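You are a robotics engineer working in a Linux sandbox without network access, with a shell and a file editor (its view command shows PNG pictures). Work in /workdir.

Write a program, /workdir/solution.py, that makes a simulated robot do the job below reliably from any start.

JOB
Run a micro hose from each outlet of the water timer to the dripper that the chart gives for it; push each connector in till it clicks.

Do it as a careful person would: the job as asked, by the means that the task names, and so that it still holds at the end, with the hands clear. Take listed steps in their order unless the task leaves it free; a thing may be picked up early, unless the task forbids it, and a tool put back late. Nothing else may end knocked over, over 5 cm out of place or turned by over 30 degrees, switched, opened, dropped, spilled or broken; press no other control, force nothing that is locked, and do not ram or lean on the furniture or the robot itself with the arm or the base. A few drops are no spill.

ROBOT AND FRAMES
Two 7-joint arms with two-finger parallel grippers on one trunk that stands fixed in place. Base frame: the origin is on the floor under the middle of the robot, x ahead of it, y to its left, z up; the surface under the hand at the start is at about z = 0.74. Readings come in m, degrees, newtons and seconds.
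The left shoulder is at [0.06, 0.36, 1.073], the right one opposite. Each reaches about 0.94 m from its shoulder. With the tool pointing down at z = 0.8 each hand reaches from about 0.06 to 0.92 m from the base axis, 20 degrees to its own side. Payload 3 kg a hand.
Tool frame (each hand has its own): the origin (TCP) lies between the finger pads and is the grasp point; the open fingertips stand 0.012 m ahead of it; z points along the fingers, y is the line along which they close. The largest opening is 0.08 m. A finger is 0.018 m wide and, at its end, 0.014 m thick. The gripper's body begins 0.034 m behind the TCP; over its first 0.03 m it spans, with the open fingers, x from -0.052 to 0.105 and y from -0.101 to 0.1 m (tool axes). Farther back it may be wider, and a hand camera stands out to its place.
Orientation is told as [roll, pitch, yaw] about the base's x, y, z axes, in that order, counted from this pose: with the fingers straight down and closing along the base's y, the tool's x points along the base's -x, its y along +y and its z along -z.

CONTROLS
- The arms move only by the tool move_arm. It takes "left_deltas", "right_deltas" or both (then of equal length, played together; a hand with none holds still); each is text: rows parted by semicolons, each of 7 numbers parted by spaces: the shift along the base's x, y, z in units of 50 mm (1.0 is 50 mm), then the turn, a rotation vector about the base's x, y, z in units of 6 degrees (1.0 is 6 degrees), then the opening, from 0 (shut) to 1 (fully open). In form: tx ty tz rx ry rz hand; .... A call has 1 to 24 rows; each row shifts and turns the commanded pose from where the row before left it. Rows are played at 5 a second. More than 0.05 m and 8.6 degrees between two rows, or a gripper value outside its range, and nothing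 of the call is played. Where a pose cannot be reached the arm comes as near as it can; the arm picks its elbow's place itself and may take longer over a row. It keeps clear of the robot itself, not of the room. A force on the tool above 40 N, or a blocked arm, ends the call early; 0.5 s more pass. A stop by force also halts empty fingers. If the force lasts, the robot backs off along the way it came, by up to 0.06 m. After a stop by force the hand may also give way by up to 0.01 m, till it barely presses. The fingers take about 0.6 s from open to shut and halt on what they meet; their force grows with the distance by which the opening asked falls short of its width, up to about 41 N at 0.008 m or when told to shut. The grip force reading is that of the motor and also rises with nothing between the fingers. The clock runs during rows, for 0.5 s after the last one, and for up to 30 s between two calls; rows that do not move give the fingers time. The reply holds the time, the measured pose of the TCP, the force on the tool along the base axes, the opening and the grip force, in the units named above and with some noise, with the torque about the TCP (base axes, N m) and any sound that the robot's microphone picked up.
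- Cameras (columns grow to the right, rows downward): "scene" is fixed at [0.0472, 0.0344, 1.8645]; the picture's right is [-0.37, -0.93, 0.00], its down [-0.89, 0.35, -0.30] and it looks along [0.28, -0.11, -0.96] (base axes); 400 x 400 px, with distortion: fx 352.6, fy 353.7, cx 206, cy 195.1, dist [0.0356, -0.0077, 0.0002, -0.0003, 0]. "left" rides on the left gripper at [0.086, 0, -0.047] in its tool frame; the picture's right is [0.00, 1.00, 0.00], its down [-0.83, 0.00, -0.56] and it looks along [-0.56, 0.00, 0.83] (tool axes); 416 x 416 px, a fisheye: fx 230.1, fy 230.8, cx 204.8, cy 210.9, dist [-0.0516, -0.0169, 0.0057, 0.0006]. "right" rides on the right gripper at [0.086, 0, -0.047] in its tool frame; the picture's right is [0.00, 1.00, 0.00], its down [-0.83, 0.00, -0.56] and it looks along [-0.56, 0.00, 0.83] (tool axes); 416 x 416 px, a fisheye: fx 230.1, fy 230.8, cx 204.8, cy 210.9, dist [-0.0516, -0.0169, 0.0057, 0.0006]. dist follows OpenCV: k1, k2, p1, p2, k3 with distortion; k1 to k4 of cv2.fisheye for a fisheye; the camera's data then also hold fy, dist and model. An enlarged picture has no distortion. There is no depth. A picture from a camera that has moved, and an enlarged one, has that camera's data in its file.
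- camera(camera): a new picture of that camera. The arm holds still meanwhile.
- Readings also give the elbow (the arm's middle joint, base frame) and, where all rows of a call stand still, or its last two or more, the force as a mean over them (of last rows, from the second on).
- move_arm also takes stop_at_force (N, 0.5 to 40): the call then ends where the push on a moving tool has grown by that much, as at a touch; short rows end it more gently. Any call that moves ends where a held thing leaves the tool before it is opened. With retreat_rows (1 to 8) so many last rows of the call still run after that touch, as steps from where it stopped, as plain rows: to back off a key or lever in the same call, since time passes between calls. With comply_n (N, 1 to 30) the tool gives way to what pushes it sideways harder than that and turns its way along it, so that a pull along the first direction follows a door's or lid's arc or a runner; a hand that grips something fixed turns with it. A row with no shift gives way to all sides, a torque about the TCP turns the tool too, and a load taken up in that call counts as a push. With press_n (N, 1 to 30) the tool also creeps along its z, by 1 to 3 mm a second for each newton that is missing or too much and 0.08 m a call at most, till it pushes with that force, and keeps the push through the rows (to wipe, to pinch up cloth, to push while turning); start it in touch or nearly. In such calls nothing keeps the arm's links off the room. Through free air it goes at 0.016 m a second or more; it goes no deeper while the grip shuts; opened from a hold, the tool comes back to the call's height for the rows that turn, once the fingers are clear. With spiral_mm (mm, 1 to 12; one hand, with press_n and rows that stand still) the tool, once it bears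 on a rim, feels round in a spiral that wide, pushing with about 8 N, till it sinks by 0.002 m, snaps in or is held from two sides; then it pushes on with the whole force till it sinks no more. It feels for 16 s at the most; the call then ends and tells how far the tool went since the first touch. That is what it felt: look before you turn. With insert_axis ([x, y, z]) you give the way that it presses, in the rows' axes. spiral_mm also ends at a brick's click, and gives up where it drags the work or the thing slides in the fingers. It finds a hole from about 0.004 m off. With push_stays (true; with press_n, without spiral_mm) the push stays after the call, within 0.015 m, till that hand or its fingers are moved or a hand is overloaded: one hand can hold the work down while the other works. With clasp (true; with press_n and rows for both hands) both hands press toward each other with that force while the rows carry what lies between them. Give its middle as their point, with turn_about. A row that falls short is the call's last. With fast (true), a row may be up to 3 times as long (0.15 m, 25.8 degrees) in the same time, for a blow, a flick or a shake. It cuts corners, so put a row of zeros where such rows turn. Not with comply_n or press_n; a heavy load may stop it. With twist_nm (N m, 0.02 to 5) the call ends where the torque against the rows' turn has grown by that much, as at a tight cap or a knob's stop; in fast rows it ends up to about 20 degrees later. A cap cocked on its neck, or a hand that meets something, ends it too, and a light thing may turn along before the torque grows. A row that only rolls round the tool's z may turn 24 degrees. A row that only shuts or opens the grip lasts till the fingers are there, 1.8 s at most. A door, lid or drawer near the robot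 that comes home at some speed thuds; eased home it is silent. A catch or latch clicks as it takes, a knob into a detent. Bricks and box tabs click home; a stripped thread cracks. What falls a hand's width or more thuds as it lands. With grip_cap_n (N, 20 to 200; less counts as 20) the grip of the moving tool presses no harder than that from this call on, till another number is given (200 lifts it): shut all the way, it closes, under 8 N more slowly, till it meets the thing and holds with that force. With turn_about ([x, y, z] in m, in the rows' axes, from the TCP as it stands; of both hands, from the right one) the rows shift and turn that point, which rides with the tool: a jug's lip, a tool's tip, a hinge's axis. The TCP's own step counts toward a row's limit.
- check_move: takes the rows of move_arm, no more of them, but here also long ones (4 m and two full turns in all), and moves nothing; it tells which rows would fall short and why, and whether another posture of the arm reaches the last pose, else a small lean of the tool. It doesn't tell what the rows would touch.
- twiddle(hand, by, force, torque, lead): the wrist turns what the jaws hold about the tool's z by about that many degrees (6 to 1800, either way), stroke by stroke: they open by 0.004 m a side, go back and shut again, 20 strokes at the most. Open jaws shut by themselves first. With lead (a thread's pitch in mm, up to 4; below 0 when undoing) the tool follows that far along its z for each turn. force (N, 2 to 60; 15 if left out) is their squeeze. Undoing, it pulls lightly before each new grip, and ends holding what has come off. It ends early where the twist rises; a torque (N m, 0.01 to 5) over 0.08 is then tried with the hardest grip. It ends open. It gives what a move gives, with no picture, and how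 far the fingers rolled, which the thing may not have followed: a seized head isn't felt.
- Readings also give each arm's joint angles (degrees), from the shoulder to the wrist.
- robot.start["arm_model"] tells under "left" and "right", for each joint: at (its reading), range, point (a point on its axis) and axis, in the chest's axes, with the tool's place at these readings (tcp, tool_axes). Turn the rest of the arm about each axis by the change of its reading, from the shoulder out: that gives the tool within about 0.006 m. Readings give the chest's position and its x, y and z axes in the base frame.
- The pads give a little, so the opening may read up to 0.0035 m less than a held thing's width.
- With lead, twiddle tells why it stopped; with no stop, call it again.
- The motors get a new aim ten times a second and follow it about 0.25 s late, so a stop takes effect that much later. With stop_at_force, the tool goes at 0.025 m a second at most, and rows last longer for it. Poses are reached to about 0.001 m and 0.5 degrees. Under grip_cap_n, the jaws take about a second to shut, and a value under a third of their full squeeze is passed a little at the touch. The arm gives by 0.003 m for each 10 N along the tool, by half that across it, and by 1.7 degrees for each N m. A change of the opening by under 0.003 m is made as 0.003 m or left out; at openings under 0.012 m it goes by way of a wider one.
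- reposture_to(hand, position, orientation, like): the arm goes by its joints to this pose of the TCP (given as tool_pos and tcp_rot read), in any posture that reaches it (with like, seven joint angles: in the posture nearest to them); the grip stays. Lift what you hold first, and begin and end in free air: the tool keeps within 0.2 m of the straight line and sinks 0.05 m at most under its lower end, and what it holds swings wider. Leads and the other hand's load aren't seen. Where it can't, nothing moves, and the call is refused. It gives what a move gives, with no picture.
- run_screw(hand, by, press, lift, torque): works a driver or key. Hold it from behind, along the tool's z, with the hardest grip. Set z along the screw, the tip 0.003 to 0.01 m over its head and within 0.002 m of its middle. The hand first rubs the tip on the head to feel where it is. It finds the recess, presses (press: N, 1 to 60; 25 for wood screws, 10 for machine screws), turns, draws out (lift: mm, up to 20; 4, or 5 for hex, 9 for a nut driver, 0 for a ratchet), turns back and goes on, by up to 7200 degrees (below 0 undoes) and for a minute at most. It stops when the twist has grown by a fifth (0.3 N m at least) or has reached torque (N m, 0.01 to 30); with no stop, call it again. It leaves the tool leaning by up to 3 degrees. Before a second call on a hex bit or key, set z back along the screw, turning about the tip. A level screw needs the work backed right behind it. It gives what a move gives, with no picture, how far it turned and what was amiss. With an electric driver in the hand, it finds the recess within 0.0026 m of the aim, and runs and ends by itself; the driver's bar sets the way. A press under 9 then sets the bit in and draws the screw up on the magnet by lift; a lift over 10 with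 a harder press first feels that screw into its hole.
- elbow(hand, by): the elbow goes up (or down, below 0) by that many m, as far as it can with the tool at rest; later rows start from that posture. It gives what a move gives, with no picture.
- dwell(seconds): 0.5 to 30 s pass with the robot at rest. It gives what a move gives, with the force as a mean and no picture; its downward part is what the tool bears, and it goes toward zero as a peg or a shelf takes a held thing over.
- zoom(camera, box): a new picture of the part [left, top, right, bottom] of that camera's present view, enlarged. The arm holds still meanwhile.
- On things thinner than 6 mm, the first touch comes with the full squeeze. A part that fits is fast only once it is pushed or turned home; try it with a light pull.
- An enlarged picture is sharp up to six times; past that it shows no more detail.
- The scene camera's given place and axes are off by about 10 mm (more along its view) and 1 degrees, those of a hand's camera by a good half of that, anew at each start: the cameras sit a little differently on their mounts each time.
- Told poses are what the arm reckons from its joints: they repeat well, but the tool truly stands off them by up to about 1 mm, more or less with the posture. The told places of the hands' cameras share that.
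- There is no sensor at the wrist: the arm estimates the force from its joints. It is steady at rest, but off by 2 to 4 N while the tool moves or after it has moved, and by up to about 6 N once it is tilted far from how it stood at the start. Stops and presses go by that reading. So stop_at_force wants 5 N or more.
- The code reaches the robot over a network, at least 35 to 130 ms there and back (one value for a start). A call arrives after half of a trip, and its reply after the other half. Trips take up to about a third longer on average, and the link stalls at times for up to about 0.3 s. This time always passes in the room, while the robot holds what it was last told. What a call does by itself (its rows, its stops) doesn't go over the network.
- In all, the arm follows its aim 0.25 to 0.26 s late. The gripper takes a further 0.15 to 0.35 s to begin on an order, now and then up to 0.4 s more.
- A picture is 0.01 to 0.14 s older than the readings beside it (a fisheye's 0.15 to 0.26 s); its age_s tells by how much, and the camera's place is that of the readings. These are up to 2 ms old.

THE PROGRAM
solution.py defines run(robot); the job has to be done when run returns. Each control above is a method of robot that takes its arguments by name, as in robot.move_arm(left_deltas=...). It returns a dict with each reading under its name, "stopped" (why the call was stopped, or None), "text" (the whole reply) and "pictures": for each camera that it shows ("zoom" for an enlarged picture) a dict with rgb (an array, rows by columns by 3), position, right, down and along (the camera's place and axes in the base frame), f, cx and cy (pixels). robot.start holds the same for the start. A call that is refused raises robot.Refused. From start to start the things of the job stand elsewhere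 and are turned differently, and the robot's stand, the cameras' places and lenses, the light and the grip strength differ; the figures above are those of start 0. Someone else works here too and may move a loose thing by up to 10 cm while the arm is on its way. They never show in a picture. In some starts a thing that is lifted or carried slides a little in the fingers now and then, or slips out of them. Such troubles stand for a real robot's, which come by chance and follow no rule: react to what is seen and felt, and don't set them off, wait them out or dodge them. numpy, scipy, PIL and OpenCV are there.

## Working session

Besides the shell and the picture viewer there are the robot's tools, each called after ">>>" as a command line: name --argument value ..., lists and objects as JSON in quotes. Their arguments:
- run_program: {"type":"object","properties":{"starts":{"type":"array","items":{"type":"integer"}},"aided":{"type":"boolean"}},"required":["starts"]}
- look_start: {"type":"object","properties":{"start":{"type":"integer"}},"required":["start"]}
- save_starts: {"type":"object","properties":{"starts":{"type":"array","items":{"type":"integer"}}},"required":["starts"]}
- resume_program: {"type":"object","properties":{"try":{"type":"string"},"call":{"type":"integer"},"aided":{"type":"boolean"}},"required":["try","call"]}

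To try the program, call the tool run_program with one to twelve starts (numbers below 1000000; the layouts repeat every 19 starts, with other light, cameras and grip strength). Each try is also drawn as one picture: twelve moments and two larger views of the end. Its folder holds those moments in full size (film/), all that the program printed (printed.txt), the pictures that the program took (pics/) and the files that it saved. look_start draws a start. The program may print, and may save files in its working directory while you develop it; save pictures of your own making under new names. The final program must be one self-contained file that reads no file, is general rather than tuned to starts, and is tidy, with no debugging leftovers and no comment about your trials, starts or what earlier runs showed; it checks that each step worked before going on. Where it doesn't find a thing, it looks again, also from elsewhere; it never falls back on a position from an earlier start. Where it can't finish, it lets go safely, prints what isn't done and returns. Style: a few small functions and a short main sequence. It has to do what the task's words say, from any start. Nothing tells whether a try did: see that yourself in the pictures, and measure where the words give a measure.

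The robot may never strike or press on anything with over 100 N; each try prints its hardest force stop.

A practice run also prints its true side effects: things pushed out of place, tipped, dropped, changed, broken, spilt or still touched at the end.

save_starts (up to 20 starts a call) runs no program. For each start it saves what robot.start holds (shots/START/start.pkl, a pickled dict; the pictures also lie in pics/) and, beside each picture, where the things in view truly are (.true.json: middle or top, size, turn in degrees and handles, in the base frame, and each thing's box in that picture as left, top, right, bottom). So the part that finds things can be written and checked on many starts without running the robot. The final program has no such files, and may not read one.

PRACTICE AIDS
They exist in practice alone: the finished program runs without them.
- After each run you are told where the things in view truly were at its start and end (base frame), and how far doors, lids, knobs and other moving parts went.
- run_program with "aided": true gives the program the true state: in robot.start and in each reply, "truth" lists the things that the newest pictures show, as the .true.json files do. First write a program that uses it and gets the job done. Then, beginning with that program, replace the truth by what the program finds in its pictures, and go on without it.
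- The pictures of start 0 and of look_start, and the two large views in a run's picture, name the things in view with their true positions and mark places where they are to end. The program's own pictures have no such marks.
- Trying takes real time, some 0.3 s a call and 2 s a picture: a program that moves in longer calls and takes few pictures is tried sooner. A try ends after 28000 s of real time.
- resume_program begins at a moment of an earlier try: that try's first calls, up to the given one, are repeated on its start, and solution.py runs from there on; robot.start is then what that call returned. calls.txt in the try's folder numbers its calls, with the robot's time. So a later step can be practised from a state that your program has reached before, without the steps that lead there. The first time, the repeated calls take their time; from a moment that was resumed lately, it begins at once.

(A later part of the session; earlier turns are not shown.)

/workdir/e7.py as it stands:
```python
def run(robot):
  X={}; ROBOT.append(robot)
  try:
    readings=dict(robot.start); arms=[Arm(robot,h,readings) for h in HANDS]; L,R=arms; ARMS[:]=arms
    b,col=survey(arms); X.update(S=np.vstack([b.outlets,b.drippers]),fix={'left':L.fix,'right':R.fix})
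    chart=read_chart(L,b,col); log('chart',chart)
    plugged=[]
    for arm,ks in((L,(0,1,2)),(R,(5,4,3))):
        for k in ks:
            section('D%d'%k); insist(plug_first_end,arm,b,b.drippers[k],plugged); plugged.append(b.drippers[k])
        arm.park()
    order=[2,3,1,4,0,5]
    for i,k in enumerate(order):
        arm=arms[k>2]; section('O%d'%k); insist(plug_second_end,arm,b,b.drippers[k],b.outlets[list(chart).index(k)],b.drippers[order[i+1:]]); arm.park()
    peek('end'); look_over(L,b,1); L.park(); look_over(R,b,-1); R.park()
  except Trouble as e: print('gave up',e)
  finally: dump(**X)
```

```bash
cd /workdir && ls && ls src && wc -l src/*.py e7.py solution.py && cat mk.sh lg.sh && cat src/a_geom.py src/b_arm.py
```

```text
dv.py
e1.py
e1h.py
e2.py
e2h.py
e3.py
e4.py
e5.py
e6.py
e7.py
exp_head.py
kin.py
lg.sh
mk.sh
pics
runs
sheet.py
shots
solution.py
src
src_old1
start0
t1.py
t10.py
t11.py
t12.py
t13.py
t14.py
t15.py
t16.py
t17.py
t18.py
t2.py
t3.py
t4.py
t5.py
t6.py
t7.py
t8.py
t9.py
v
a_geom.py
b_arm.py
c_sockets.py
d_survey.py
e_chart.py
f_scene.py
g_fit.py
h_hands.py
i_job.py
x_dev.py
   142 src/a_geom.py
   138 src/b_arm.py
   133 src/c_sockets.py
    63 src/d_survey.py
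    48 src/e_chart.py
   117 src/f_scene.py
    73 src/g_fit.py
   213 src/h_hands.py
   112 src/i_job.py
    42 src/x_dev.py
    17 e7.py
  1098 solution.py
  2196 total
cat src/[a-w]_*.py src/x_dev.py "$@" > solution.py
# usage: lg.sh N  -> log without plain moves
f=$(ls -d runs/$(printf %03d $1)_*)/log.txt
grep -v -E "^    (move|repo).*\] $" $f | sed -E "s/Connector\(front=array\(//; s/\), way=array\(/ /; s/\)\)//; s/the commanded pose.*//; s/  +/ /g" | cut -c1-${2:-230}
"""Run a micro hose from each outlet of the water timer to the dripper that the chart gives for it."""
from contextlib import suppress
from dataclasses import dataclass
from itertools import product

import cv2
import numpy as np
from scipy import ndimage
from scipy.optimize import least_squares, linear_sum_assignment
from scipy.spatial.transform import Rotation

# ---------------------------------------------------------------- measures (m)
TABLE = 0.74
OUTLET_TOP, OUTLET_PITCH = 0.044, 0.042
DRIPPER_TOP, DRIPPER_PITCH = 0.060, 0.090
BARREL_R, BARREL, PIN_R, PIN = 0.0074, 0.026, 0.0034, 0.011
HOSE_R, HOSE = 0.003, 0.343
JAW = 0.08
CAMERA_AT = np.array([0.0858, 0.0, -0.0474])
CAMERA_AXES = np.array([[0, -0.8268, -0.5625], [1, 0, 0], [0, -0.5625, 0.8268]])
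UP = np.array([0.0, 0.0, 1.0])
DOWNWARD = np.diag([-1.0, 1.0, -1.0])
HANDS = ("left", "right")


class Trouble(Exception):
    """A step did not work."""


class Blocked(Trouble):
    """A connector cannot be taken as it lies."""


class Unseen(Trouble):
    """A connector is not found where it was."""


# ---------------------------------------------------------------- geometry
def unit(v):
    v = np.asarray(v, float)
    return v / np.maximum(np.linalg.norm(v, axis=-1, keepdims=True), 1e-12)


def dist(a, b):
    return np.linalg.norm(np.asarray(a) - b, axis=-1)


def turn(axis, degrees):
    return Rotation.from_rotvec(unit(axis) * np.radians(degrees)).as_matrix()


def heading(v):
    return np.degrees(np.arctan2(v[1], v[0]))


def pitch(v):
    return np.degrees(np.arcsin(v[2]))


def towards(degrees):
    return np.array([np.cos(np.radians(degrees)), np.sin(np.radians(degrees)), 0.0])


def wrap(degrees):
    return (degrees + 180) % 360 - 180


def attitude(yaw, lean=0.0):
    """Tool axes; the fingers point down and, by lean degrees, away from the camera's side."""
    return turn(UP, yaw) @ turn([0, 1, 0], -lean) @ DOWNWARD


def at_height(p, z):
    return np.array([p[0], p[1], z])


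class Picture:
    """A picture with its camera; fix is the camera's true offset (shift, turn) from its told place."""

    def __init__(self, data, fix):
        self.data, self.fix = data, fix
        self.rgb = data.get("rgb")
        self.focal = np.array([data["f"], data.get("fy", data["f"])])
        self.middle = np.array([data["cx"], data["cy"]])
        self.fisheye = data.get("model") == "fisheye"
        self.told_axes = np.stack([data["right"], data["down"], data["along"]], 1)

    @property
    def position(self):
        return self.data["position"] + self.told_axes @ self.fix[:3]

    @property
    def axes(self):
        return self.told_axes @ Rotation.from_rotvec(self.fix[3:]).as_matrix()

    def _bend(self, angle):
        return 1 + sum(k * angle ** (2 * i + 2) for i, k in enumerate(self.data["dist"]))

    def project(self, points):
        c = (np.asarray(points) - self.position) @ self.axes
        if self.fisheye:
            r = np.maximum(np.linalg.norm(c[..., :2], axis=-1), 1e-9)
            angle = np.minimum(np.arctan2(r, c[..., 2]), 1.5)
            scale = angle * self._bend(angle) / r
        else:
            scale = 1 / np.maximum(c[..., 2], 1e-6)
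        return self.middle + self.focal * c[..., :2] * scale[..., None]

    def rays(self, pixels):
        xy = (np.asarray(pixels) - self.middle) / self.focal
        if self.fisheye:
            r = angle = np.maximum(np.linalg.norm(xy, axis=-1, keepdims=True), 1e-9)
            for _ in range(12):
                angle = r / self._bend(angle)
            xy = xy * np.tan(angle) / r
        return unit(np.concatenate([xy, np.ones_like(xy[..., :1])], -1)) @ self.axes.T

    def on_level(self, pixels, z):
        d = self.rays(pixels)
        return self.position + d * ((z - self.position[2]) / d[..., 2:])

    def sample(self, points):
        """Colours (0..1) at a grid of points, and which of them lie in the picture."""
        uv = self.project(points).astype(np.float32)
        rgb = cv2.remap(self.rgb, uv[..., 0], uv[..., 1], cv2.INTER_CUBIC, borderMode=cv2.BORDER_REPLICATE)
        return rgb.astype(np.float32) / 255, (uv.min(-1) >= 0) & (uv.max(-1) <= self.rgb.shape[0] - 1)


class Grid:
    """A level grid of points; rows run along the given heading, columns to its left."""

    def __init__(self, centre, half, step, yaw=0.0):
        self.centre, self.step = np.asarray(centre, float), step
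        self.axes = np.stack([towards(yaw), towards(yaw + 90)])
        self.half = np.round(np.broadcast_to(half, 2) / step).astype(int)
        self.points = self.point(np.moveaxis(np.indices(2 * self.half + 1), 0, -1))

    def point(self, cell):
        return self.centre + (np.asarray(cell) - self.half) * self.step @ self.axes

    def cell(self, point):
        return (np.asarray(point) - self.centre) @ self.axes.T / self.step + self.half


# ---------------------------------------------------------------- arms
ELBOW_UP = [10, -10, 10, 130, 0, 55, 20]
ELBOW_IN = [-80, -65, 118, 135, 100, 40, -50]
ELBOW_OUT = [-35, 50, 65, 135, -100, 45, 100]


class Arm:
    """One arm with its gripper and camera. A pose is (position, yaw, lean); all arms share the latest readings."""

    def __init__(self, robot, hand, readings):
        self.robot, self.hand, self.readings = robot, hand, readings
        self.side = 1 if hand == "left" else -1
        self.fix = np.zeros(6)
        self.lens = robot.camera(camera=hand)["pictures"][hand]
        self.opening, self.pose = JAW, (None, 0.0, 0.0)
        self.take_stock()

    def read(self, name):
        return np.array(self.readings[f"{self.hand}_{name}"])

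    @property
    def frame(self):
        turned = Rotation.from_euler("xyz", self.read("tcp_rot"), degrees=True).as_matrix()
        return self.read("tool_pos"), turned @ DOWNWARD

    def take_stock(self):
        """Go on from where the tool really is."""
        position, self.axes = self.frame
        yaw = self.pose[1] + wrap(heading(self.axes[:, 1]) - 90 - self.pose[1])
        self.pose = position, yaw, np.degrees(np.arctan2(-self.axes[2, 0], -self.axes[2, 2]))

    def within_turn(self, yaw):
        """The same heading, counted as this wrist can get there."""
        return wrap(yaw + 55 * self.side) - 55 * self.side

    def call(self, control, **arguments):
        reply = getattr(self.robot, control)(**arguments)
        self.readings.update(reply)
        return reply

    def rows(self, poses, step, degrees):
        """The rows that lead from the present pose through the poses."""
        rows, before, axes = [], np.hstack(self.pose), self.axes
        for pose in map(np.hstack, poses):
            n = int(max(1, np.ceil(dist(pose[:3], before[:3]) / step), np.ceil(dist(pose[3:], before[3:]) / degrees)))
            for between in np.linspace(before, pose, n + 1)[1:]:
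                spin = Rotation.from_matrix(attitude(*between[3:]) @ axes.T).as_rotvec(degrees=True)
                rows.append([*(pose - before)[:3] / n / 0.05, *spin / 6, self.opening / JAW])
                axes = attitude(*between[3:])
            before = pose
        return [" ".join(f"{v:.5f}" for v in row) for row in rows]

    def can(self, *poses):
        reply = self.robot.check_move(**{self.hand + "_deltas": ";".join(self.rows(poses, 1.0, 60))})
        return "would fall short" not in reply["text"]

    def move(self, *poses, opening=None, step=0.035, rest=1, **options):
        """Go through the poses; returns whether the last one was reached."""
        self.opening = self.opening if opening is None else opening
        poses = poses or (self.pose,)
        rows = self.rows(poses + poses[-1:] * rest, step, 7)
        for i in range(0, len(rows), 24):
            reply = self.call("move_arm", **{self.hand + "_deltas": ";".join(rows[i:i + 24])}, **options)
            if reply["stopped"]:
                break
        self.pose = poses[-1]
        self.take_stock()
        aligned = np.trace(self.axes.T @ attitude(*poses[-1][1:])) > 2.997
        return not reply["stopped"] and dist(self.pose[0], poses[-1][0]) < 0.004 and aligned

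    def must(self, *poses, **options):
        if not self.move(*poses, **options):
            raise Trouble(f"the {self.hand} hand did not get where it should")

    def grip(self, opening):
        self.move(opening=opening, rest=0)

    def press(self, force, rows, **options):
        """Push straight down with that force; returns whether something clicked."""
        still = {self.hand + "_deltas": ";".join(["0 0 0 0 0 0 0"] * rows)}
        reply = self.call("move_arm", **still, press_n=force, insert_axis=[0, 0, -1], **options)
        self.take_stock()
        return "snap" in str(reply.get("heard"))

    def place_camera(self, position, yaw, lean):
        return self.move((position - attitude(yaw, lean) @ CAMERA_AT, yaw, lean), rest=2)

    def aim_at(self, point, distance, yaw, lean):
        """Bring the camera to look at the point from that distance."""
        return self.place_camera(point - distance * attitude(yaw, lean) @ CAMERA_AXES @ unit([0, -0.2, 1]), yaw, lean)

    def rise(self, z=1.05):
        position, yaw, lean = self.pose
        if position[2] < z - 0.01:
            self.move((at_height(position, z), yaw, lean), rest=0)

    def reposture(self, like):
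        """Swing the elbow round, to the same pose with the joints nearest to these."""
        with suppress(self.robot.Refused):
            self.call("reposture_to", hand=self.hand, position=self.read("tool_pos").tolist(),
                      orientation=self.read("tcp_rot").tolist(), like=like)
        self.take_stock()

    def relax(self):
        """Bring the elbow back over the shoulder if it has wandered."""
        angles = self.read("joint angles")
        if abs(angles[2] - angles[0]) > 45:
            self.reposture(ELBOW_UP)

    def park(self):
        """Get the empty hand out of the way."""
        home = np.array([0.42, self.side * 0.5, 1.08])
        self.rise()
        if dist(self.pose[0], home) > 0.02:
            self.move((home, 0, 0), opening=JAW)
        self.relax()

    def look(self, points=None, margin=0.0, in_tool=False):
        """A picture of the whole view, or an enlarged one of the points and a margin round them.

        With in_tool, the points and the picture's camera are in the tool's frame.
        """
        if points is None:
            return Picture(self.robot.camera(camera=self.hand)["pictures"][self.hand], self.fix)
        position, axes = (np.zeros(3), np.eye(3)) if in_tool else self.frame
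        mount = dict(zip(("right", "down", "along"), (axes @ CAMERA_AXES).T), position=position + axes @ CAMERA_AT)
        camera, points = Picture({**self.lens, **mount}, self.fix), np.atleast_2d(points)
        uv = camera.project(points)
        pad = camera.focal[0] * np.arctan(margin / dist(points, camera.position))[:, None]
        low, high = (uv - pad).min(0), (uv + pad).max(0)
        size = len(camera.rgb)
        half = np.clip((high - low).max() / 2, size / 12, size / 3)
        middle = np.clip((low + high) / 2, half, size - half)
        box = [float(v) for v in (*(middle - half), *(middle + half))]
        data = self.robot.zoom(camera=self.hand, box=box)["pictures"]["zoom"]
        return Picture({**data, **mount} if in_tool else data, self.fix)
```

```bash
cd /workdir && cat src/c_sockets.py src/d_survey.py src/e_chart.py
```

```text
# ---------------------------------------------------------------- sockets
def hue_sat_val(rgb):
    return np.moveaxis(cv2.cvtColor(np.ascontiguousarray(rgb, np.float32), cv2.COLOR_RGB2HSV), -1, 0)


def find_timer(picture):
    """Middle and heading (towards the drippers) of the long blue-green body, or None."""
    grid = Grid([0.55, 0, TABLE + 0.033], (0.4, 0.6), 0.002)
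    rgb, seen = picture.sample(grid.points)
    hue, sat, val = hue_sat_val(rgb)
    green = seen & (hue > 122) & (hue < 185) & (sat > 0.25) & (val > 0.08)
    green = cv2.morphologyEx(green.astype(np.uint8), cv2.MORPH_CLOSE, np.ones((7, 7), np.uint8))
    for outline in sorted(cv2.findContours(green, cv2.RETR_EXTERNAL, cv2.CHAIN_APPROX_NONE)[0], key=len, reverse=True):
        corners = grid.point(cv2.boxPoints(cv2.minAreaRect(outline))[:, ::-1])
        short, long = sorted(corners[1:3] - corners[:2], key=np.linalg.norm)
        if 0.045 < np.linalg.norm(short) < 0.11 and 0.28 < np.linalg.norm(long) < 0.44:
            return corners.mean(0), heading(short * np.sign(short[0]))
    return None


def ring_scores(picture, grid, dark_top):
    """For each grid point, how well it is the middle of a dark hole in a light ring: (all round, on average)."""
    rgb, seen = picture.sample(grid.points)
    light = rgb.min(-1)
    n = int(0.007 / grid.step)
    rows, columns = np.mgrid[-n:n + 1, -n:n + 1] * grid.step
    radius, angle = np.hypot(rows, columns), np.arctan2(rows, columns)
    ring, outside = (np.exp(-((radius - r) / 0.0005) ** 2) for r in (0.0041, 0.0062))
    hole = 1 / (1 + np.exp((radius - 0.003) / 0.0002))
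    sectors = []
    for a in np.arange(8) * np.pi / 4:
        part = np.exp(6 * np.cos(angle - a))
        on, within, beyond = (cv2.filter2D(light, -1, k * part / (k * part).sum()) for k in (ring, hole, outside))
        sectors.append(on - (np.maximum(within, beyond) if dark_top else within))
    return np.min(sectors, 0) * seen, np.mean(sectors, 0) * seen


def find_hole(picture, guess, reach, dark_top):
    """Pixel of the socket's hole near the guess, or None."""
    grid = Grid(guess, reach + 0.007, 0.0003)
    if not picture.sample(grid.points[::8, ::8])[1].all():
        return None
    weakest, mean = ring_scores(picture, grid, dark_top)
    weakest = weakest * (dist(grid.points, guess) < reach)
    cell = np.unravel_index(weakest.argmax(), weakest.shape)
    if weakest[cell] < 0.035:
        return None
    near = dist(grid.points, grid.points[cell]) < 0.0015
    weight = np.maximum(mean - 0.7 * mean[near].max(), 0) * near
    return picture.project(grid.point(ndimage.center_of_mass(weight)))


def row_places(row):
    """The six holes of a row (x, y, z, heading of its normal in radians, pitch), from left to right."""
    return row[:3] + np.outer(np.arange(2.5, -3, -1) * row[4], towards(np.degrees(row[3]) + 90))


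def find_row(pictures, row, reach, dark_top):
    """Six evenly spaced holes within reach of the guessed row, or None."""
    grid = Grid(row[:3], (reach, reach + 2.8 * row[4]), 0.0005, np.degrees(row[3]))
    score = np.max([ring_scores(p, grid, dark_top)[0] for p in pictures], 0)
    score = np.clip(ndimage.maximum_filter(score, 15), 0, 0.15)[::4, ::4]
    cells = np.indices(score.shape).astype(float)
    best = (0.4, None)
    for swing, scale in product(np.radians(np.arange(-6, 6.1)), np.arange(0.92, 1.09, 0.02)):
        steps = row_places(np.array([0, 0, 0, swing, scale * row[4] / 4 / grid.step]))[:, :2]
        found = np.sort([ndimage.map_coordinates(score, cells + s[:, None, None], order=0) for s in steps], 0)
        total = ndimage.uniform_filter(found.sum(0) + 3 * found[0], 2)
        cell = np.unravel_index(total.argmax(), total.shape)
        if total[cell] > best[0] and found[1][cell] > 0.02:
            best = total[cell], np.array([*grid.point(4 * np.array(cell)), row[3] + swing, scale * row[4]])
    return best[1]


def sight(picture, rows, reach):
    """Which sockets of the rows (outlets, then drippers) a picture shows, and at which pixels."""
    sockets = np.vstack([row_places(row) for row in rows])
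    pixels = [find_hole(picture, s, reach, dark_top=k < 6) for k, s in enumerate(sockets)]
    seen = [k for k, pixel in enumerate(pixels) if pixel is not None]
    return picture, seen, np.reshape([pixels[k] for k in seen], (-1, 2))


def adjust(sightings, rows, fixes):
    """Fit the rows and the hand cameras' offsets, in place, to the sightings; returns the usual miss."""
    usual = np.array([[TABLE + OUTLET_TOP, OUTLET_PITCH], [TABLE + DRIPPER_TOP, DRIPPER_PITCH]])

    def misses(x):
        for part, values in zip([*rows, *fixes], np.split(x, np.cumsum([len(p) for p in [*rows, *fixes]]))):
            part[:] = values
        sockets = np.vstack([row_places(row) for row in rows])
        return np.vstack([(p.project(sockets[seen]) - pixels) * dist(sockets[seen], p.position)[:, None] / p.focal
                          for p, seen, pixels in sightings]).ravel()

    def errors(x):
        return np.concatenate([misses(x) / 0.0005, *[fix / np.repeat([0.008, 0.015], 3) for fix in fixes],
                               *[(row[2::2] - u) / [0.005, 0.001] for row, u in zip(rows, usual)]])

    fit = least_squares(errors, np.concatenate([*rows, *fixes]), loss="cauchy", x_scale=0.001)
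    return np.median(np.abs(misses(fit.x)))


class Bench:
    """The outlets and drippers, and a frame at the outlets' middle: back, left, and the height over the floor."""

    def __init__(self, outlets, drippers):
        self.outlets, self.drippers = outlets, drippers
        self.yaw = heading(outlets[0] - outlets[-1]) - 90
        self.axes = turn(UP, self.yaw)
        self.origin = at_height(outlets.mean(0), 0.0)
        self.table = outlets[0, 2] - OUTLET_TOP

    def point(self, back, left, z):
        return self.origin + np.stack(np.broadcast_arrays(back, left, z), -1) @ self.axes.T

    def local(self, points):
        return (points - self.origin) @ self.axes

    def ground(self, points):
        """The height of the fixed things under the points: table, timer, rack and plants, with all sockets plugged."""
        back, left, _ = np.moveaxis(self.local(points), -1, 0)
        timer = (back > -0.047) & (back < 0.024) & (left > -0.137) & (left < 0.212)
        tabs = (abs(back + 0.011) < 0.016) & (left > -0.162) & (left < 0.237)
        outlets = (abs(back) < 0.012) & (abs(left) < 0.117)
        rack = (back > 0.05) & (abs(left) < 0.31)
        drippers = rack & (back > 0.06) & (abs(left) < 0.24)
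        plants, labels = ((back > limit) & (abs(left) < 0.28) for limit in (0.095, 0.15))
        parts = [back > 0.25, labels, plants, drippers, outlets, timer, tabs | rack]
        return self.table + np.select(parts, [0.45, 0.19, 0.13, 0.087, 0.071, 0.034, 0.014])

    def free(self, points):
        return points[..., 2] > self.ground(points) + 0.002


def find_outlets(arm):
    """A first guess of the row of outlets, and the pictures that show it."""
    for place in [(0.5, -0.08, 1.08), (0.62, -0.15, 1.12), (0.42, 0.0, 1.1), (0.5, -0.3, 1.12)]:
        arm.move((np.array(place), 0, 0), rest=2)
        timer = find_timer(arm.look())
        if timer is None:
            continue
        middle, yaw = timer
        middle = at_height(middle + 0.014 * towards(yaw) - 0.044 * towards(yaw + 90), TABLE + OUTLET_TOP)
        arm.aim_at(middle, 0.28, yaw, -5)
        pictures = [arm.look(middle + left * towards(yaw + 90), 0.085) for left in (0.07, -0.07)]
        row = find_row(pictures, np.array([*middle, np.radians(yaw), OUTLET_PITCH]), 0.05, dark_top=True)
        if row is not None:
            return row, pictures
    raise Trouble("the timer's outlets are not in view")


def calibrate(arm, outlets, sightings, fixes):
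    """Look at the outlets from several sides, so that their places and the camera's offset come out together."""
    for swing, lean, distance in [(0, -5, 0.27), (50, 0, 0.25), (0, 25, 0.2), (-50, 0, 0.22), (0, 0, 0.12), (0, 20, 0.12)]:
        yaw = np.degrees(outlets[3])
        middle = outlets[:3] + 0.1 * distance * towards(yaw)
        arm.aim_at(middle, distance, yaw + swing * arm.side, lean)
        sightings.append(sight(arm.look(middle, 0.5 * distance), [outlets], 0.017))
        adjust(sightings, [outlets], fixes)


def view_drippers(arm, row, lean):
    """Pictures of the drippers in the middle and on the arm's side."""
    pictures = []
    for pair in row_places(row).reshape(3, 2, 3).mean(1)[::-arm.side][1:]:
        arm.aim_at(pair, 0.3, np.degrees(row[3]), lean)
        pictures.append(arm.look(pair, 0.115))
    return pictures


def survey(arms):
    """Measure the bench and the hand cameras; also gives the drippers' colours."""
    fixes, views = [arm.fix for arm in arms], []
    arms[0].park()
    outlets, pictures = find_outlets(arms[1])
    sightings = [sight(p, [outlets], 0.008) for p in pictures]
    adjust(sightings, [outlets], fixes)
    for lean in (0, -12):
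        for arm in arms[::-1]:
            calibrate(arm, outlets, sightings, fixes)
            behind = at_height(outlets[:3] + 0.075 * towards(np.degrees(outlets[3])), TABLE + DRIPPER_TOP)
            guess = np.array([*behind, outlets[3], DRIPPER_PITCH])
            views += view_drippers(arm, guess, lean)
            arm.park()
        rows = [outlets, find_row(views, guess, 0.05, dark_top=False)]
        if rows[1] is None:
            continue
        for reach in (0.008, 0.004):
            sightings = [sight(p, rows, reach) for p in {*views, *[s[0] for s in sightings]}]
            miss = adjust(sightings, rows, fixes)
        log('survey', miss * 1000, sum(len(s[1]) for s in sightings), *rows, *fixes)
        if miss < 0.001 and len({k for s in sightings for k in s[1]}) >= 11:
            bench = Bench(*map(row_places, rows))
            return bench, dripper_colours(views, bench.drippers)
    raise Trouble("the sockets could not be measured")


# ---------------------------------------------------------------- chart
def tint(rgb):
    """Colour without brightness and sheen."""
    low, high = rgb.min(-1, keepdims=True), rgb.max(-1, keepdims=True)
    return (rgb - low) / (1.4 * high - low + 0.01)


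def chart_colours(picture, bench):
    """The colours of the six dots at the ends of the chart's lines, from outlet 1 down, or None."""
    left, rise = np.meshgrid(np.arange(0.33, -0.33, -0.001), np.arange(0.18, -0.14, -0.001))
    rgb = picture.sample(bench.point(0.29 + 0.35 * rise, left, TABLE + 0.21 + rise))[0]
    paper = cv2.dilate(cv2.blur(rgb, (3, 3)), np.ones((31, 31), np.uint8)) + 0.02
    colourful = np.ptp(rgb / paper, axis=-1) / ((rgb / paper).max(-1) + 0.02)
    dots = cv2.blur(colourful, (13, 13)) - cv2.blur(colourful, (41, 41))
    grey = cv2.blur(np.log(rgb.mean(-1) + 0.02), (41, 3))
    lines = np.minimum(np.roll(grey, 7, 0), np.roll(grey, -7, 0)) - grey
    lines = np.roll(ndimage.maximum_filter(lines, (5, 1)), 50, 1)
    best = (0.6, None)
    for spacing in np.arange(24, 44, 0.5):
        rows = np.round(spacing * np.arange(6)).astype(int)
        dot, line = (np.sort([np.roll(score, -row, 0) for row in rows], 0) for score in (dots, lines))
        total = dot.sum(0) * (dot[1] > 0.1) * (line[0] > 0.08)
        row, column = np.unravel_index(total[:-rows[-1]].argmax(), total.shape)
        if total[row, column] > best[0]:
            best = total[row, column], cv2.blur(rgb, (5, 5))[row + rows, column]
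    return best[1]


def dripper_colours(pictures, drippers):
    """The colour of each dripper's top."""
    rims = drippers[:, None] + 0.008 * np.array([towards(a) for a in range(0, 360, 30)])
    rgb, seen = (np.concatenate(part, 1) for part in zip(*[p.sample(rims) for p in pictures]))
    return np.array([np.median(c[s], 0) for c, s in zip(rgb, seen)])


def read_chart(arm, bench, colours):
    """For each outlet, the index of its dripper."""
    for left, height in [(0, 1.05), (0.1, 1.08), (-0.1, 1.08), (0, 1.12)]:
        arm.move((bench.point(-0.02, left, height), bench.yaw, 45), rest=2)
        dots = chart_colours(arm.look(bench.point(0.29, left, 1.0), 0.25), bench)
        if dots is not None:
            unlike = dist(tint(dots)[:, None], tint(colours))
            outlets, drippers = linear_sum_assignment(unlike)
            if unlike[outlets, drippers].max() < 0.4:
                return drippers
    raise Trouble("the chart could not be read")
```

```bash
cd /workdir && cat src/f_scene.py src/g_fit.py
```

```text
# ---------------------------------------------------------------- hoses and connectors
HOSE_LIKE, BARREL_LIKE, BRASS_LIKE, NOT_WOOD = range(4)
BENDS = np.array(list(product((-1, 0, 1), repeat=3)))
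BENDS = np.vstack([0.09 * BENDS, 0.25 * unit(BENDS[BENDS.any(1)])])


def ramp(value, low, high):
    return np.clip((value - low) / (high - low), 0, 1)


def evidence(picture, bench):
    """Four maps of a whole view: hose, grey barrel, brass, anything but bare wood; nan where the room is hidden."""
    logs = np.log(picture.rgb.astype(np.float32) / 255 + 0.03)
    rgb, seen = picture.sample(Grid(bench.point(-0.13, 0, bench.table), (0.08, 0.5), 0.005, bench.yaw).points)
    red, green, blue = np.moveaxis(logs - np.log(np.median(rgb[seen], 0) + 0.03), -1, 0)
    wide, leafless = np.ones((15, 15), np.uint8), ramp(2 * green - red - blue, 0.4, 0.2)
    dark = cv2.morphologyEx(logs.max(-1), cv2.MORPH_BLACKHAT, wide)
    cool = cv2.GaussianBlur(blue - red, (0, 0), 0.8)
    on_light = ramp(cv2.GaussianBlur(dark, (0, 0), 0.8), 0.25, 1.0) * ramp(cool, -0.35, -0.1)
    on_brown = ramp(cv2.morphologyEx(cool, cv2.MORPH_TOPHAT, wide), 0.15, 0.5) * ramp(red, -0.5, -0.9) * ramp(cool, -0.1, 0.2)
    hose = np.maximum(on_light, on_brown) * ramp(2 * green - red - blue, 0.7, 0.3)
    barrel = ramp(blue - red, 0.15, 0.4) * ramp(blue, -0.4, 0.0) * leafless
    brass = ramp(green - blue, 0.15, 0.4) * ramp(red, -0.7, -0.3)
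    other = np.max([ramp(dark, 0.45, 0.75), ramp(blue - red, 0.2, 0.4), brass, ramp(red, -0.8, -1.1)], 0)
    maps = np.stack([hose, barrel, brass, other])
    x, y = np.meshgrid(*((np.arange(len(logs))[:, None] - picture.middle) / picture.focal).T)
    maps[:, (np.hypot(x, y) > 0.95) | (y > 0.58) | (y > 0.27) & (abs(x) > 0.28)] = np.nan
    return maps


@dataclass
class Connector:
    """A connector: the middle of its barrel's front face, and the way its pin points."""
    front: np.ndarray
    way: np.ndarray

    def at(self, along):
        return self.front + np.multiply.outer(along, self.way)


class Scene:
    """What several whole views, taken from different places, tell about points in space."""

    def __init__(self, pictures, bench):
        self.bench, self.views = bench, [(p, evidence(p, bench)) for p in pictures]

    def shows(self, kind, points):
        """How well all views that see the points agree on that kind of thing there (0..1)."""
        values = np.array([ndimage.map_coordinates(maps[kind], np.moveaxis(p.project(points), -1, 0)[::-1],
                                                   order=1, cval=np.nan) for p, maps in self.views])
        count = np.isfinite(values).sum(0)
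        least = np.nan_to_num(values, nan=1.0).min(0)
        if kind == NOT_WOOD:
            return least
        if kind == BRASS_LIKE:
            return np.nan_to_num(values).max(0)
        return (least + np.nansum(values, 0) / np.maximum(count, 1)) / 2 * (count > 1)

    def likeness(self, fronts, ways):
        """How much it looks like a connector with its hose, for each front and way."""
        def part(kind, alongs, aside=0.0):
            points = fronts + aside * unit(np.cross(UP, ways)) + np.multiply.outer(alongs, ways)
            return self.shows(kind, points).mean(0)

        barrel = part(BARREL_LIKE, [-0.004, -0.013, -0.022])
        beside = part(BARREL_LIKE, [-0.013], 0.012) + part(BARREL_LIKE, [-0.013], -0.012)
        return barrel * (1 - beside / 2) * (part(BRASS_LIKE, [0.004, 0.007]) + part(HOSE_LIKE, [-0.033, -0.04])) / 2

    def connector_at(self, point):
        """The best fitting connector near the point, and its likeness."""
        ways = unit([towards(a) + slope * UP for a in range(0, 360, 15) for slope in (-0.6, 0, 0.6)])
        fronts, rng = point + 0.013 * ways, np.random.default_rng(0)
        for spread in (1.0, 0.7, 0.4, 0.2):
            best = np.argsort(-self.likeness(fronts, ways))[:6]
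            noise = spread * rng.normal(size=(2, 300, 3)) * (np.arange(300) >= 6)[:, None]
            middles = np.tile(fronts[best] - 0.013 * ways[best], (50, 1)) + 0.003 * noise[0]
            ways = unit(np.tile(ways[best], (50, 1)) + 0.2 * noise[1])
            fronts = middles + 0.013 * ways
        likeness = self.likeness(fronts, ways)
        best = np.argsort(-likeness)[:20]
        return Connector(fronts[best].mean(0), unit(ways[best].mean(0))), likeness.max()

    def loose_connectors(self):
        """The connectors that lie or hang about, outside the sockets."""
        level = Grid(self.bench.point(-0.02, 0, self.bench.table), (0.24, 0.68), 0.005, self.bench.yaw).points
        points = level + np.multiply.outer(np.arange(0.008, 0.09, 0.008), UP)[:, None, None]
        grey = ndimage.uniform_filter(self.shows(BARREL_LIKE, points), (1, 3, 3))
        seeds = points[(grey > 0.35) & (grey == ndimage.maximum_filter(grey, (7, 3, 3)))]
        taken = [socket + 0.013 * UP for socket in (*self.bench.outlets, *self.bench.drippers)]
        found = []
        for c, likeness in sorted(map(self.connector_at, seeds), key=lambda fit: -fit[1]):
            if likeness > 0.5 and dist(taken, c.at(-0.013)).min() > 0.013:
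                taken.append(c.at(-0.013))
                found.append(c)
        return found

    def trace(self, connector, goal=None, beam=500):
        """Follow the hose from a connector to the goal, or else to wherever it leads: its line, and how well that fits."""
        step = HOSE / 50
        lines, heads, scores = connector.at([-BARREL])[None], -connector.way[None], np.zeros(1)
        for left in np.arange(49, -1, -1) * step:
            ways = unit(heads[:, None] + BENDS)
            points = (lines[:, -1:] + step * ways).reshape(-1, 3)
            totals = (scores[:, None] - 4 * dist(ways, heads[:, None]) ** 2).ravel() + self.shows(HOSE_LIKE, points)
            totals -= 500 * np.maximum(self.bench.table + 0.002 - points[:, 2], 0)
            if goal is not None:
                totals -= 200 * np.maximum(dist(points, goal.at(-BARREL - min(left, 0.015))) - max(left - 0.01, 0.005), 0)
            order = np.argsort(-totals)[:12 * beam]
            cells = np.round(np.hstack([points[order] / 0.003, ways.reshape(-1, 3)[order] / 0.3])).astype(np.int64)
            keep = order[np.sort(np.unique(cells @ 1000 ** np.arange(6), return_index=True)[1])[:beam]]
            lines = np.concatenate([lines[keep // len(BENDS)], points[keep, None]], 1)
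            heads, scores = ways.reshape(-1, 3)[keep], totals[keep]
        if goal is None:
            scores += 10 * self.likeness(lines[:, -1] + BARREL * heads, heads) - 10
        return lines[scores.argmax()], scores.max() / 50


# ---------------------------------------------------------------- a connector from close by
PIN_SHAPE = [(0.0, PIN_R), (0.009, PIN_R), (PIN, 0.0024)]
BARREL_SHAPE = [(0.0, 0.0065), (-0.001, BARREL_R), (-0.022, BARREL_R), (-BARREL, 0.0044)]


def outline(picture, connector, shape):
    """Evenly spread points of a round part that lie on its outline in the picture."""
    side = unit(np.cross(connector.way, connector.front - picture.position))
    angles = np.radians(np.arange(0, 360, 5))
    circle = np.outer(np.cos(angles), side) + np.outer(np.sin(angles), np.cross(connector.way, side))
    points = np.vstack([connector.at(along) + radius * circle for along, radius in shape])
    hull = cv2.convexHull(picture.project(points).astype(np.float32), returnPoints=False)[:, 0]
    points = points[np.append(hull, hull[0])]
    length = np.append(0, np.cumsum(dist(points[1:], points[:-1])))
    return np.stack([np.interp(np.arange(0, length[-1], 0.0006), length, column) for column in points.T], 1)


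def edges(picture, points, reach, brass):
    """Where the part's edge is found across each outline point: normals, pixels, and whether it is distinct."""
    pixels = picture.project(points)
    normals = unit((np.roll(pixels, -1, 0) - np.roll(pixels, 1, 0))[:, ::-1] * [1, -1])
    span = int(reach * picture.focal[0] / dist(points[0], picture.position)) + 7
    across = (pixels[:, None] + np.arange(-span, span + 1)[:, None] * normals[:, None]).astype(np.float32)
    rgb = cv2.remap(cv2.GaussianBlur(picture.rgb.astype(np.float32), (0, 0), 0.8), across[..., 0], across[..., 1],
                    cv2.INTER_LINEAR, borderMode=cv2.BORDER_REPLICATE)
    warm = (rgb[..., 0] + rgb[..., 1]) / 2 if not brass else rgb[..., :2].min(-1)
    warm = (warm - rgb[..., 2]) / (warm + rgb[..., 2] + 20)
    inner, outer = warm[:, 3:-7], warm[:, 7:-3]
    step = (inner - outer) * ramp(inner, 0.3, 0.5) if brass else 2 * (outer - inner) * ramp(inner, 0.15, 0.05)
    rows, best = np.arange(len(points))[:, None], step.argmax(1) + 5
    near = rgb[rows, best[:, None] + np.arange(-4, 5)]
    change = near[:, :1] - near[:, -1:]
    inside = np.clip(((near - near[:, -1:]) * change).sum(-1) / ((change ** 2).sum(-1) + 1e-6), 0, 1).sum(1)
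    return normals, pixels + normals * (best - span + inside - 4.5)[:, None], step.max(1) > 0.14


def covers(picture, points, others):
    hull = picture.project(points).astype(np.float32)
    return np.array([cv2.pointPolygonTest(hull, tuple(p), True) > -3 for p in picture.project(others)])


def fit_outline(picture, c, reach, shown, swing):
    """Move a connector till its outline lies on the picture's edges; also gives how well its pin and barrel match."""
    for reach in np.geomspace(reach, 0.0006, 7):
        pin, barrel = outline(picture, c, PIN_SHAPE), outline(picture, c, BARREL_SHAPE)
        facing = c.way @ (picture.position - c.front) > 0
        visible = np.concatenate([facing | ~covers(picture, barrel, pin), ~covers(picture, pin, barrel)])
        points = np.vstack([pin, barrel]) - c.front
        visible &= points @ c.way > -shown
        found = zip(edges(picture, pin, reach, brass=True), edges(picture, barrel, reach, brass=False))
        normals, pixels, distinct = (np.concatenate(part) for part in found)

        def misses(x):
            moved = picture.project(c.front + x[:3] + Rotation.from_rotvec(x[3:]).apply(points))
            return ((moved - pixels) * normals).sum(1) * dist(c.front, picture.position) / picture.focal[0]

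        def errors(x):
            return np.concatenate([misses(x)[visible & distinct] / (0.2 * reach), x[:3] / 0.004, x[3:] / swing])

        x = least_squares(errors, np.zeros(6), loss="cauchy", x_scale=[0.001] * 3 + [0.05] * 3, max_nfev=8).x
        match = distinct / (1 + (misses(x) / 0.0003) ** 2)
        c = Connector(c.front + x[:3], Rotation.from_rotvec(x[3:]).apply(c.way))
    on_pin = np.arange(len(points)) < len(pin)
    return c, match[visible & on_pin].mean(), match[visible & ~on_pin].mean()


def fit_connector(picture, guess, reach, shown=BARREL):
    """The best fit from the guess, and from the guess tipped towards and away from the camera."""
    view = unit(picture.position - guess.front)
    starts = [Connector(guess.front, unit(guess.way + tip * view)) for tip in (0, 0.25, -0.25)]
    return max((fit_outline(picture, c, reach, shown, 0.2) for c in starts), key=lambda fit: fit[1] + fit[2])
```

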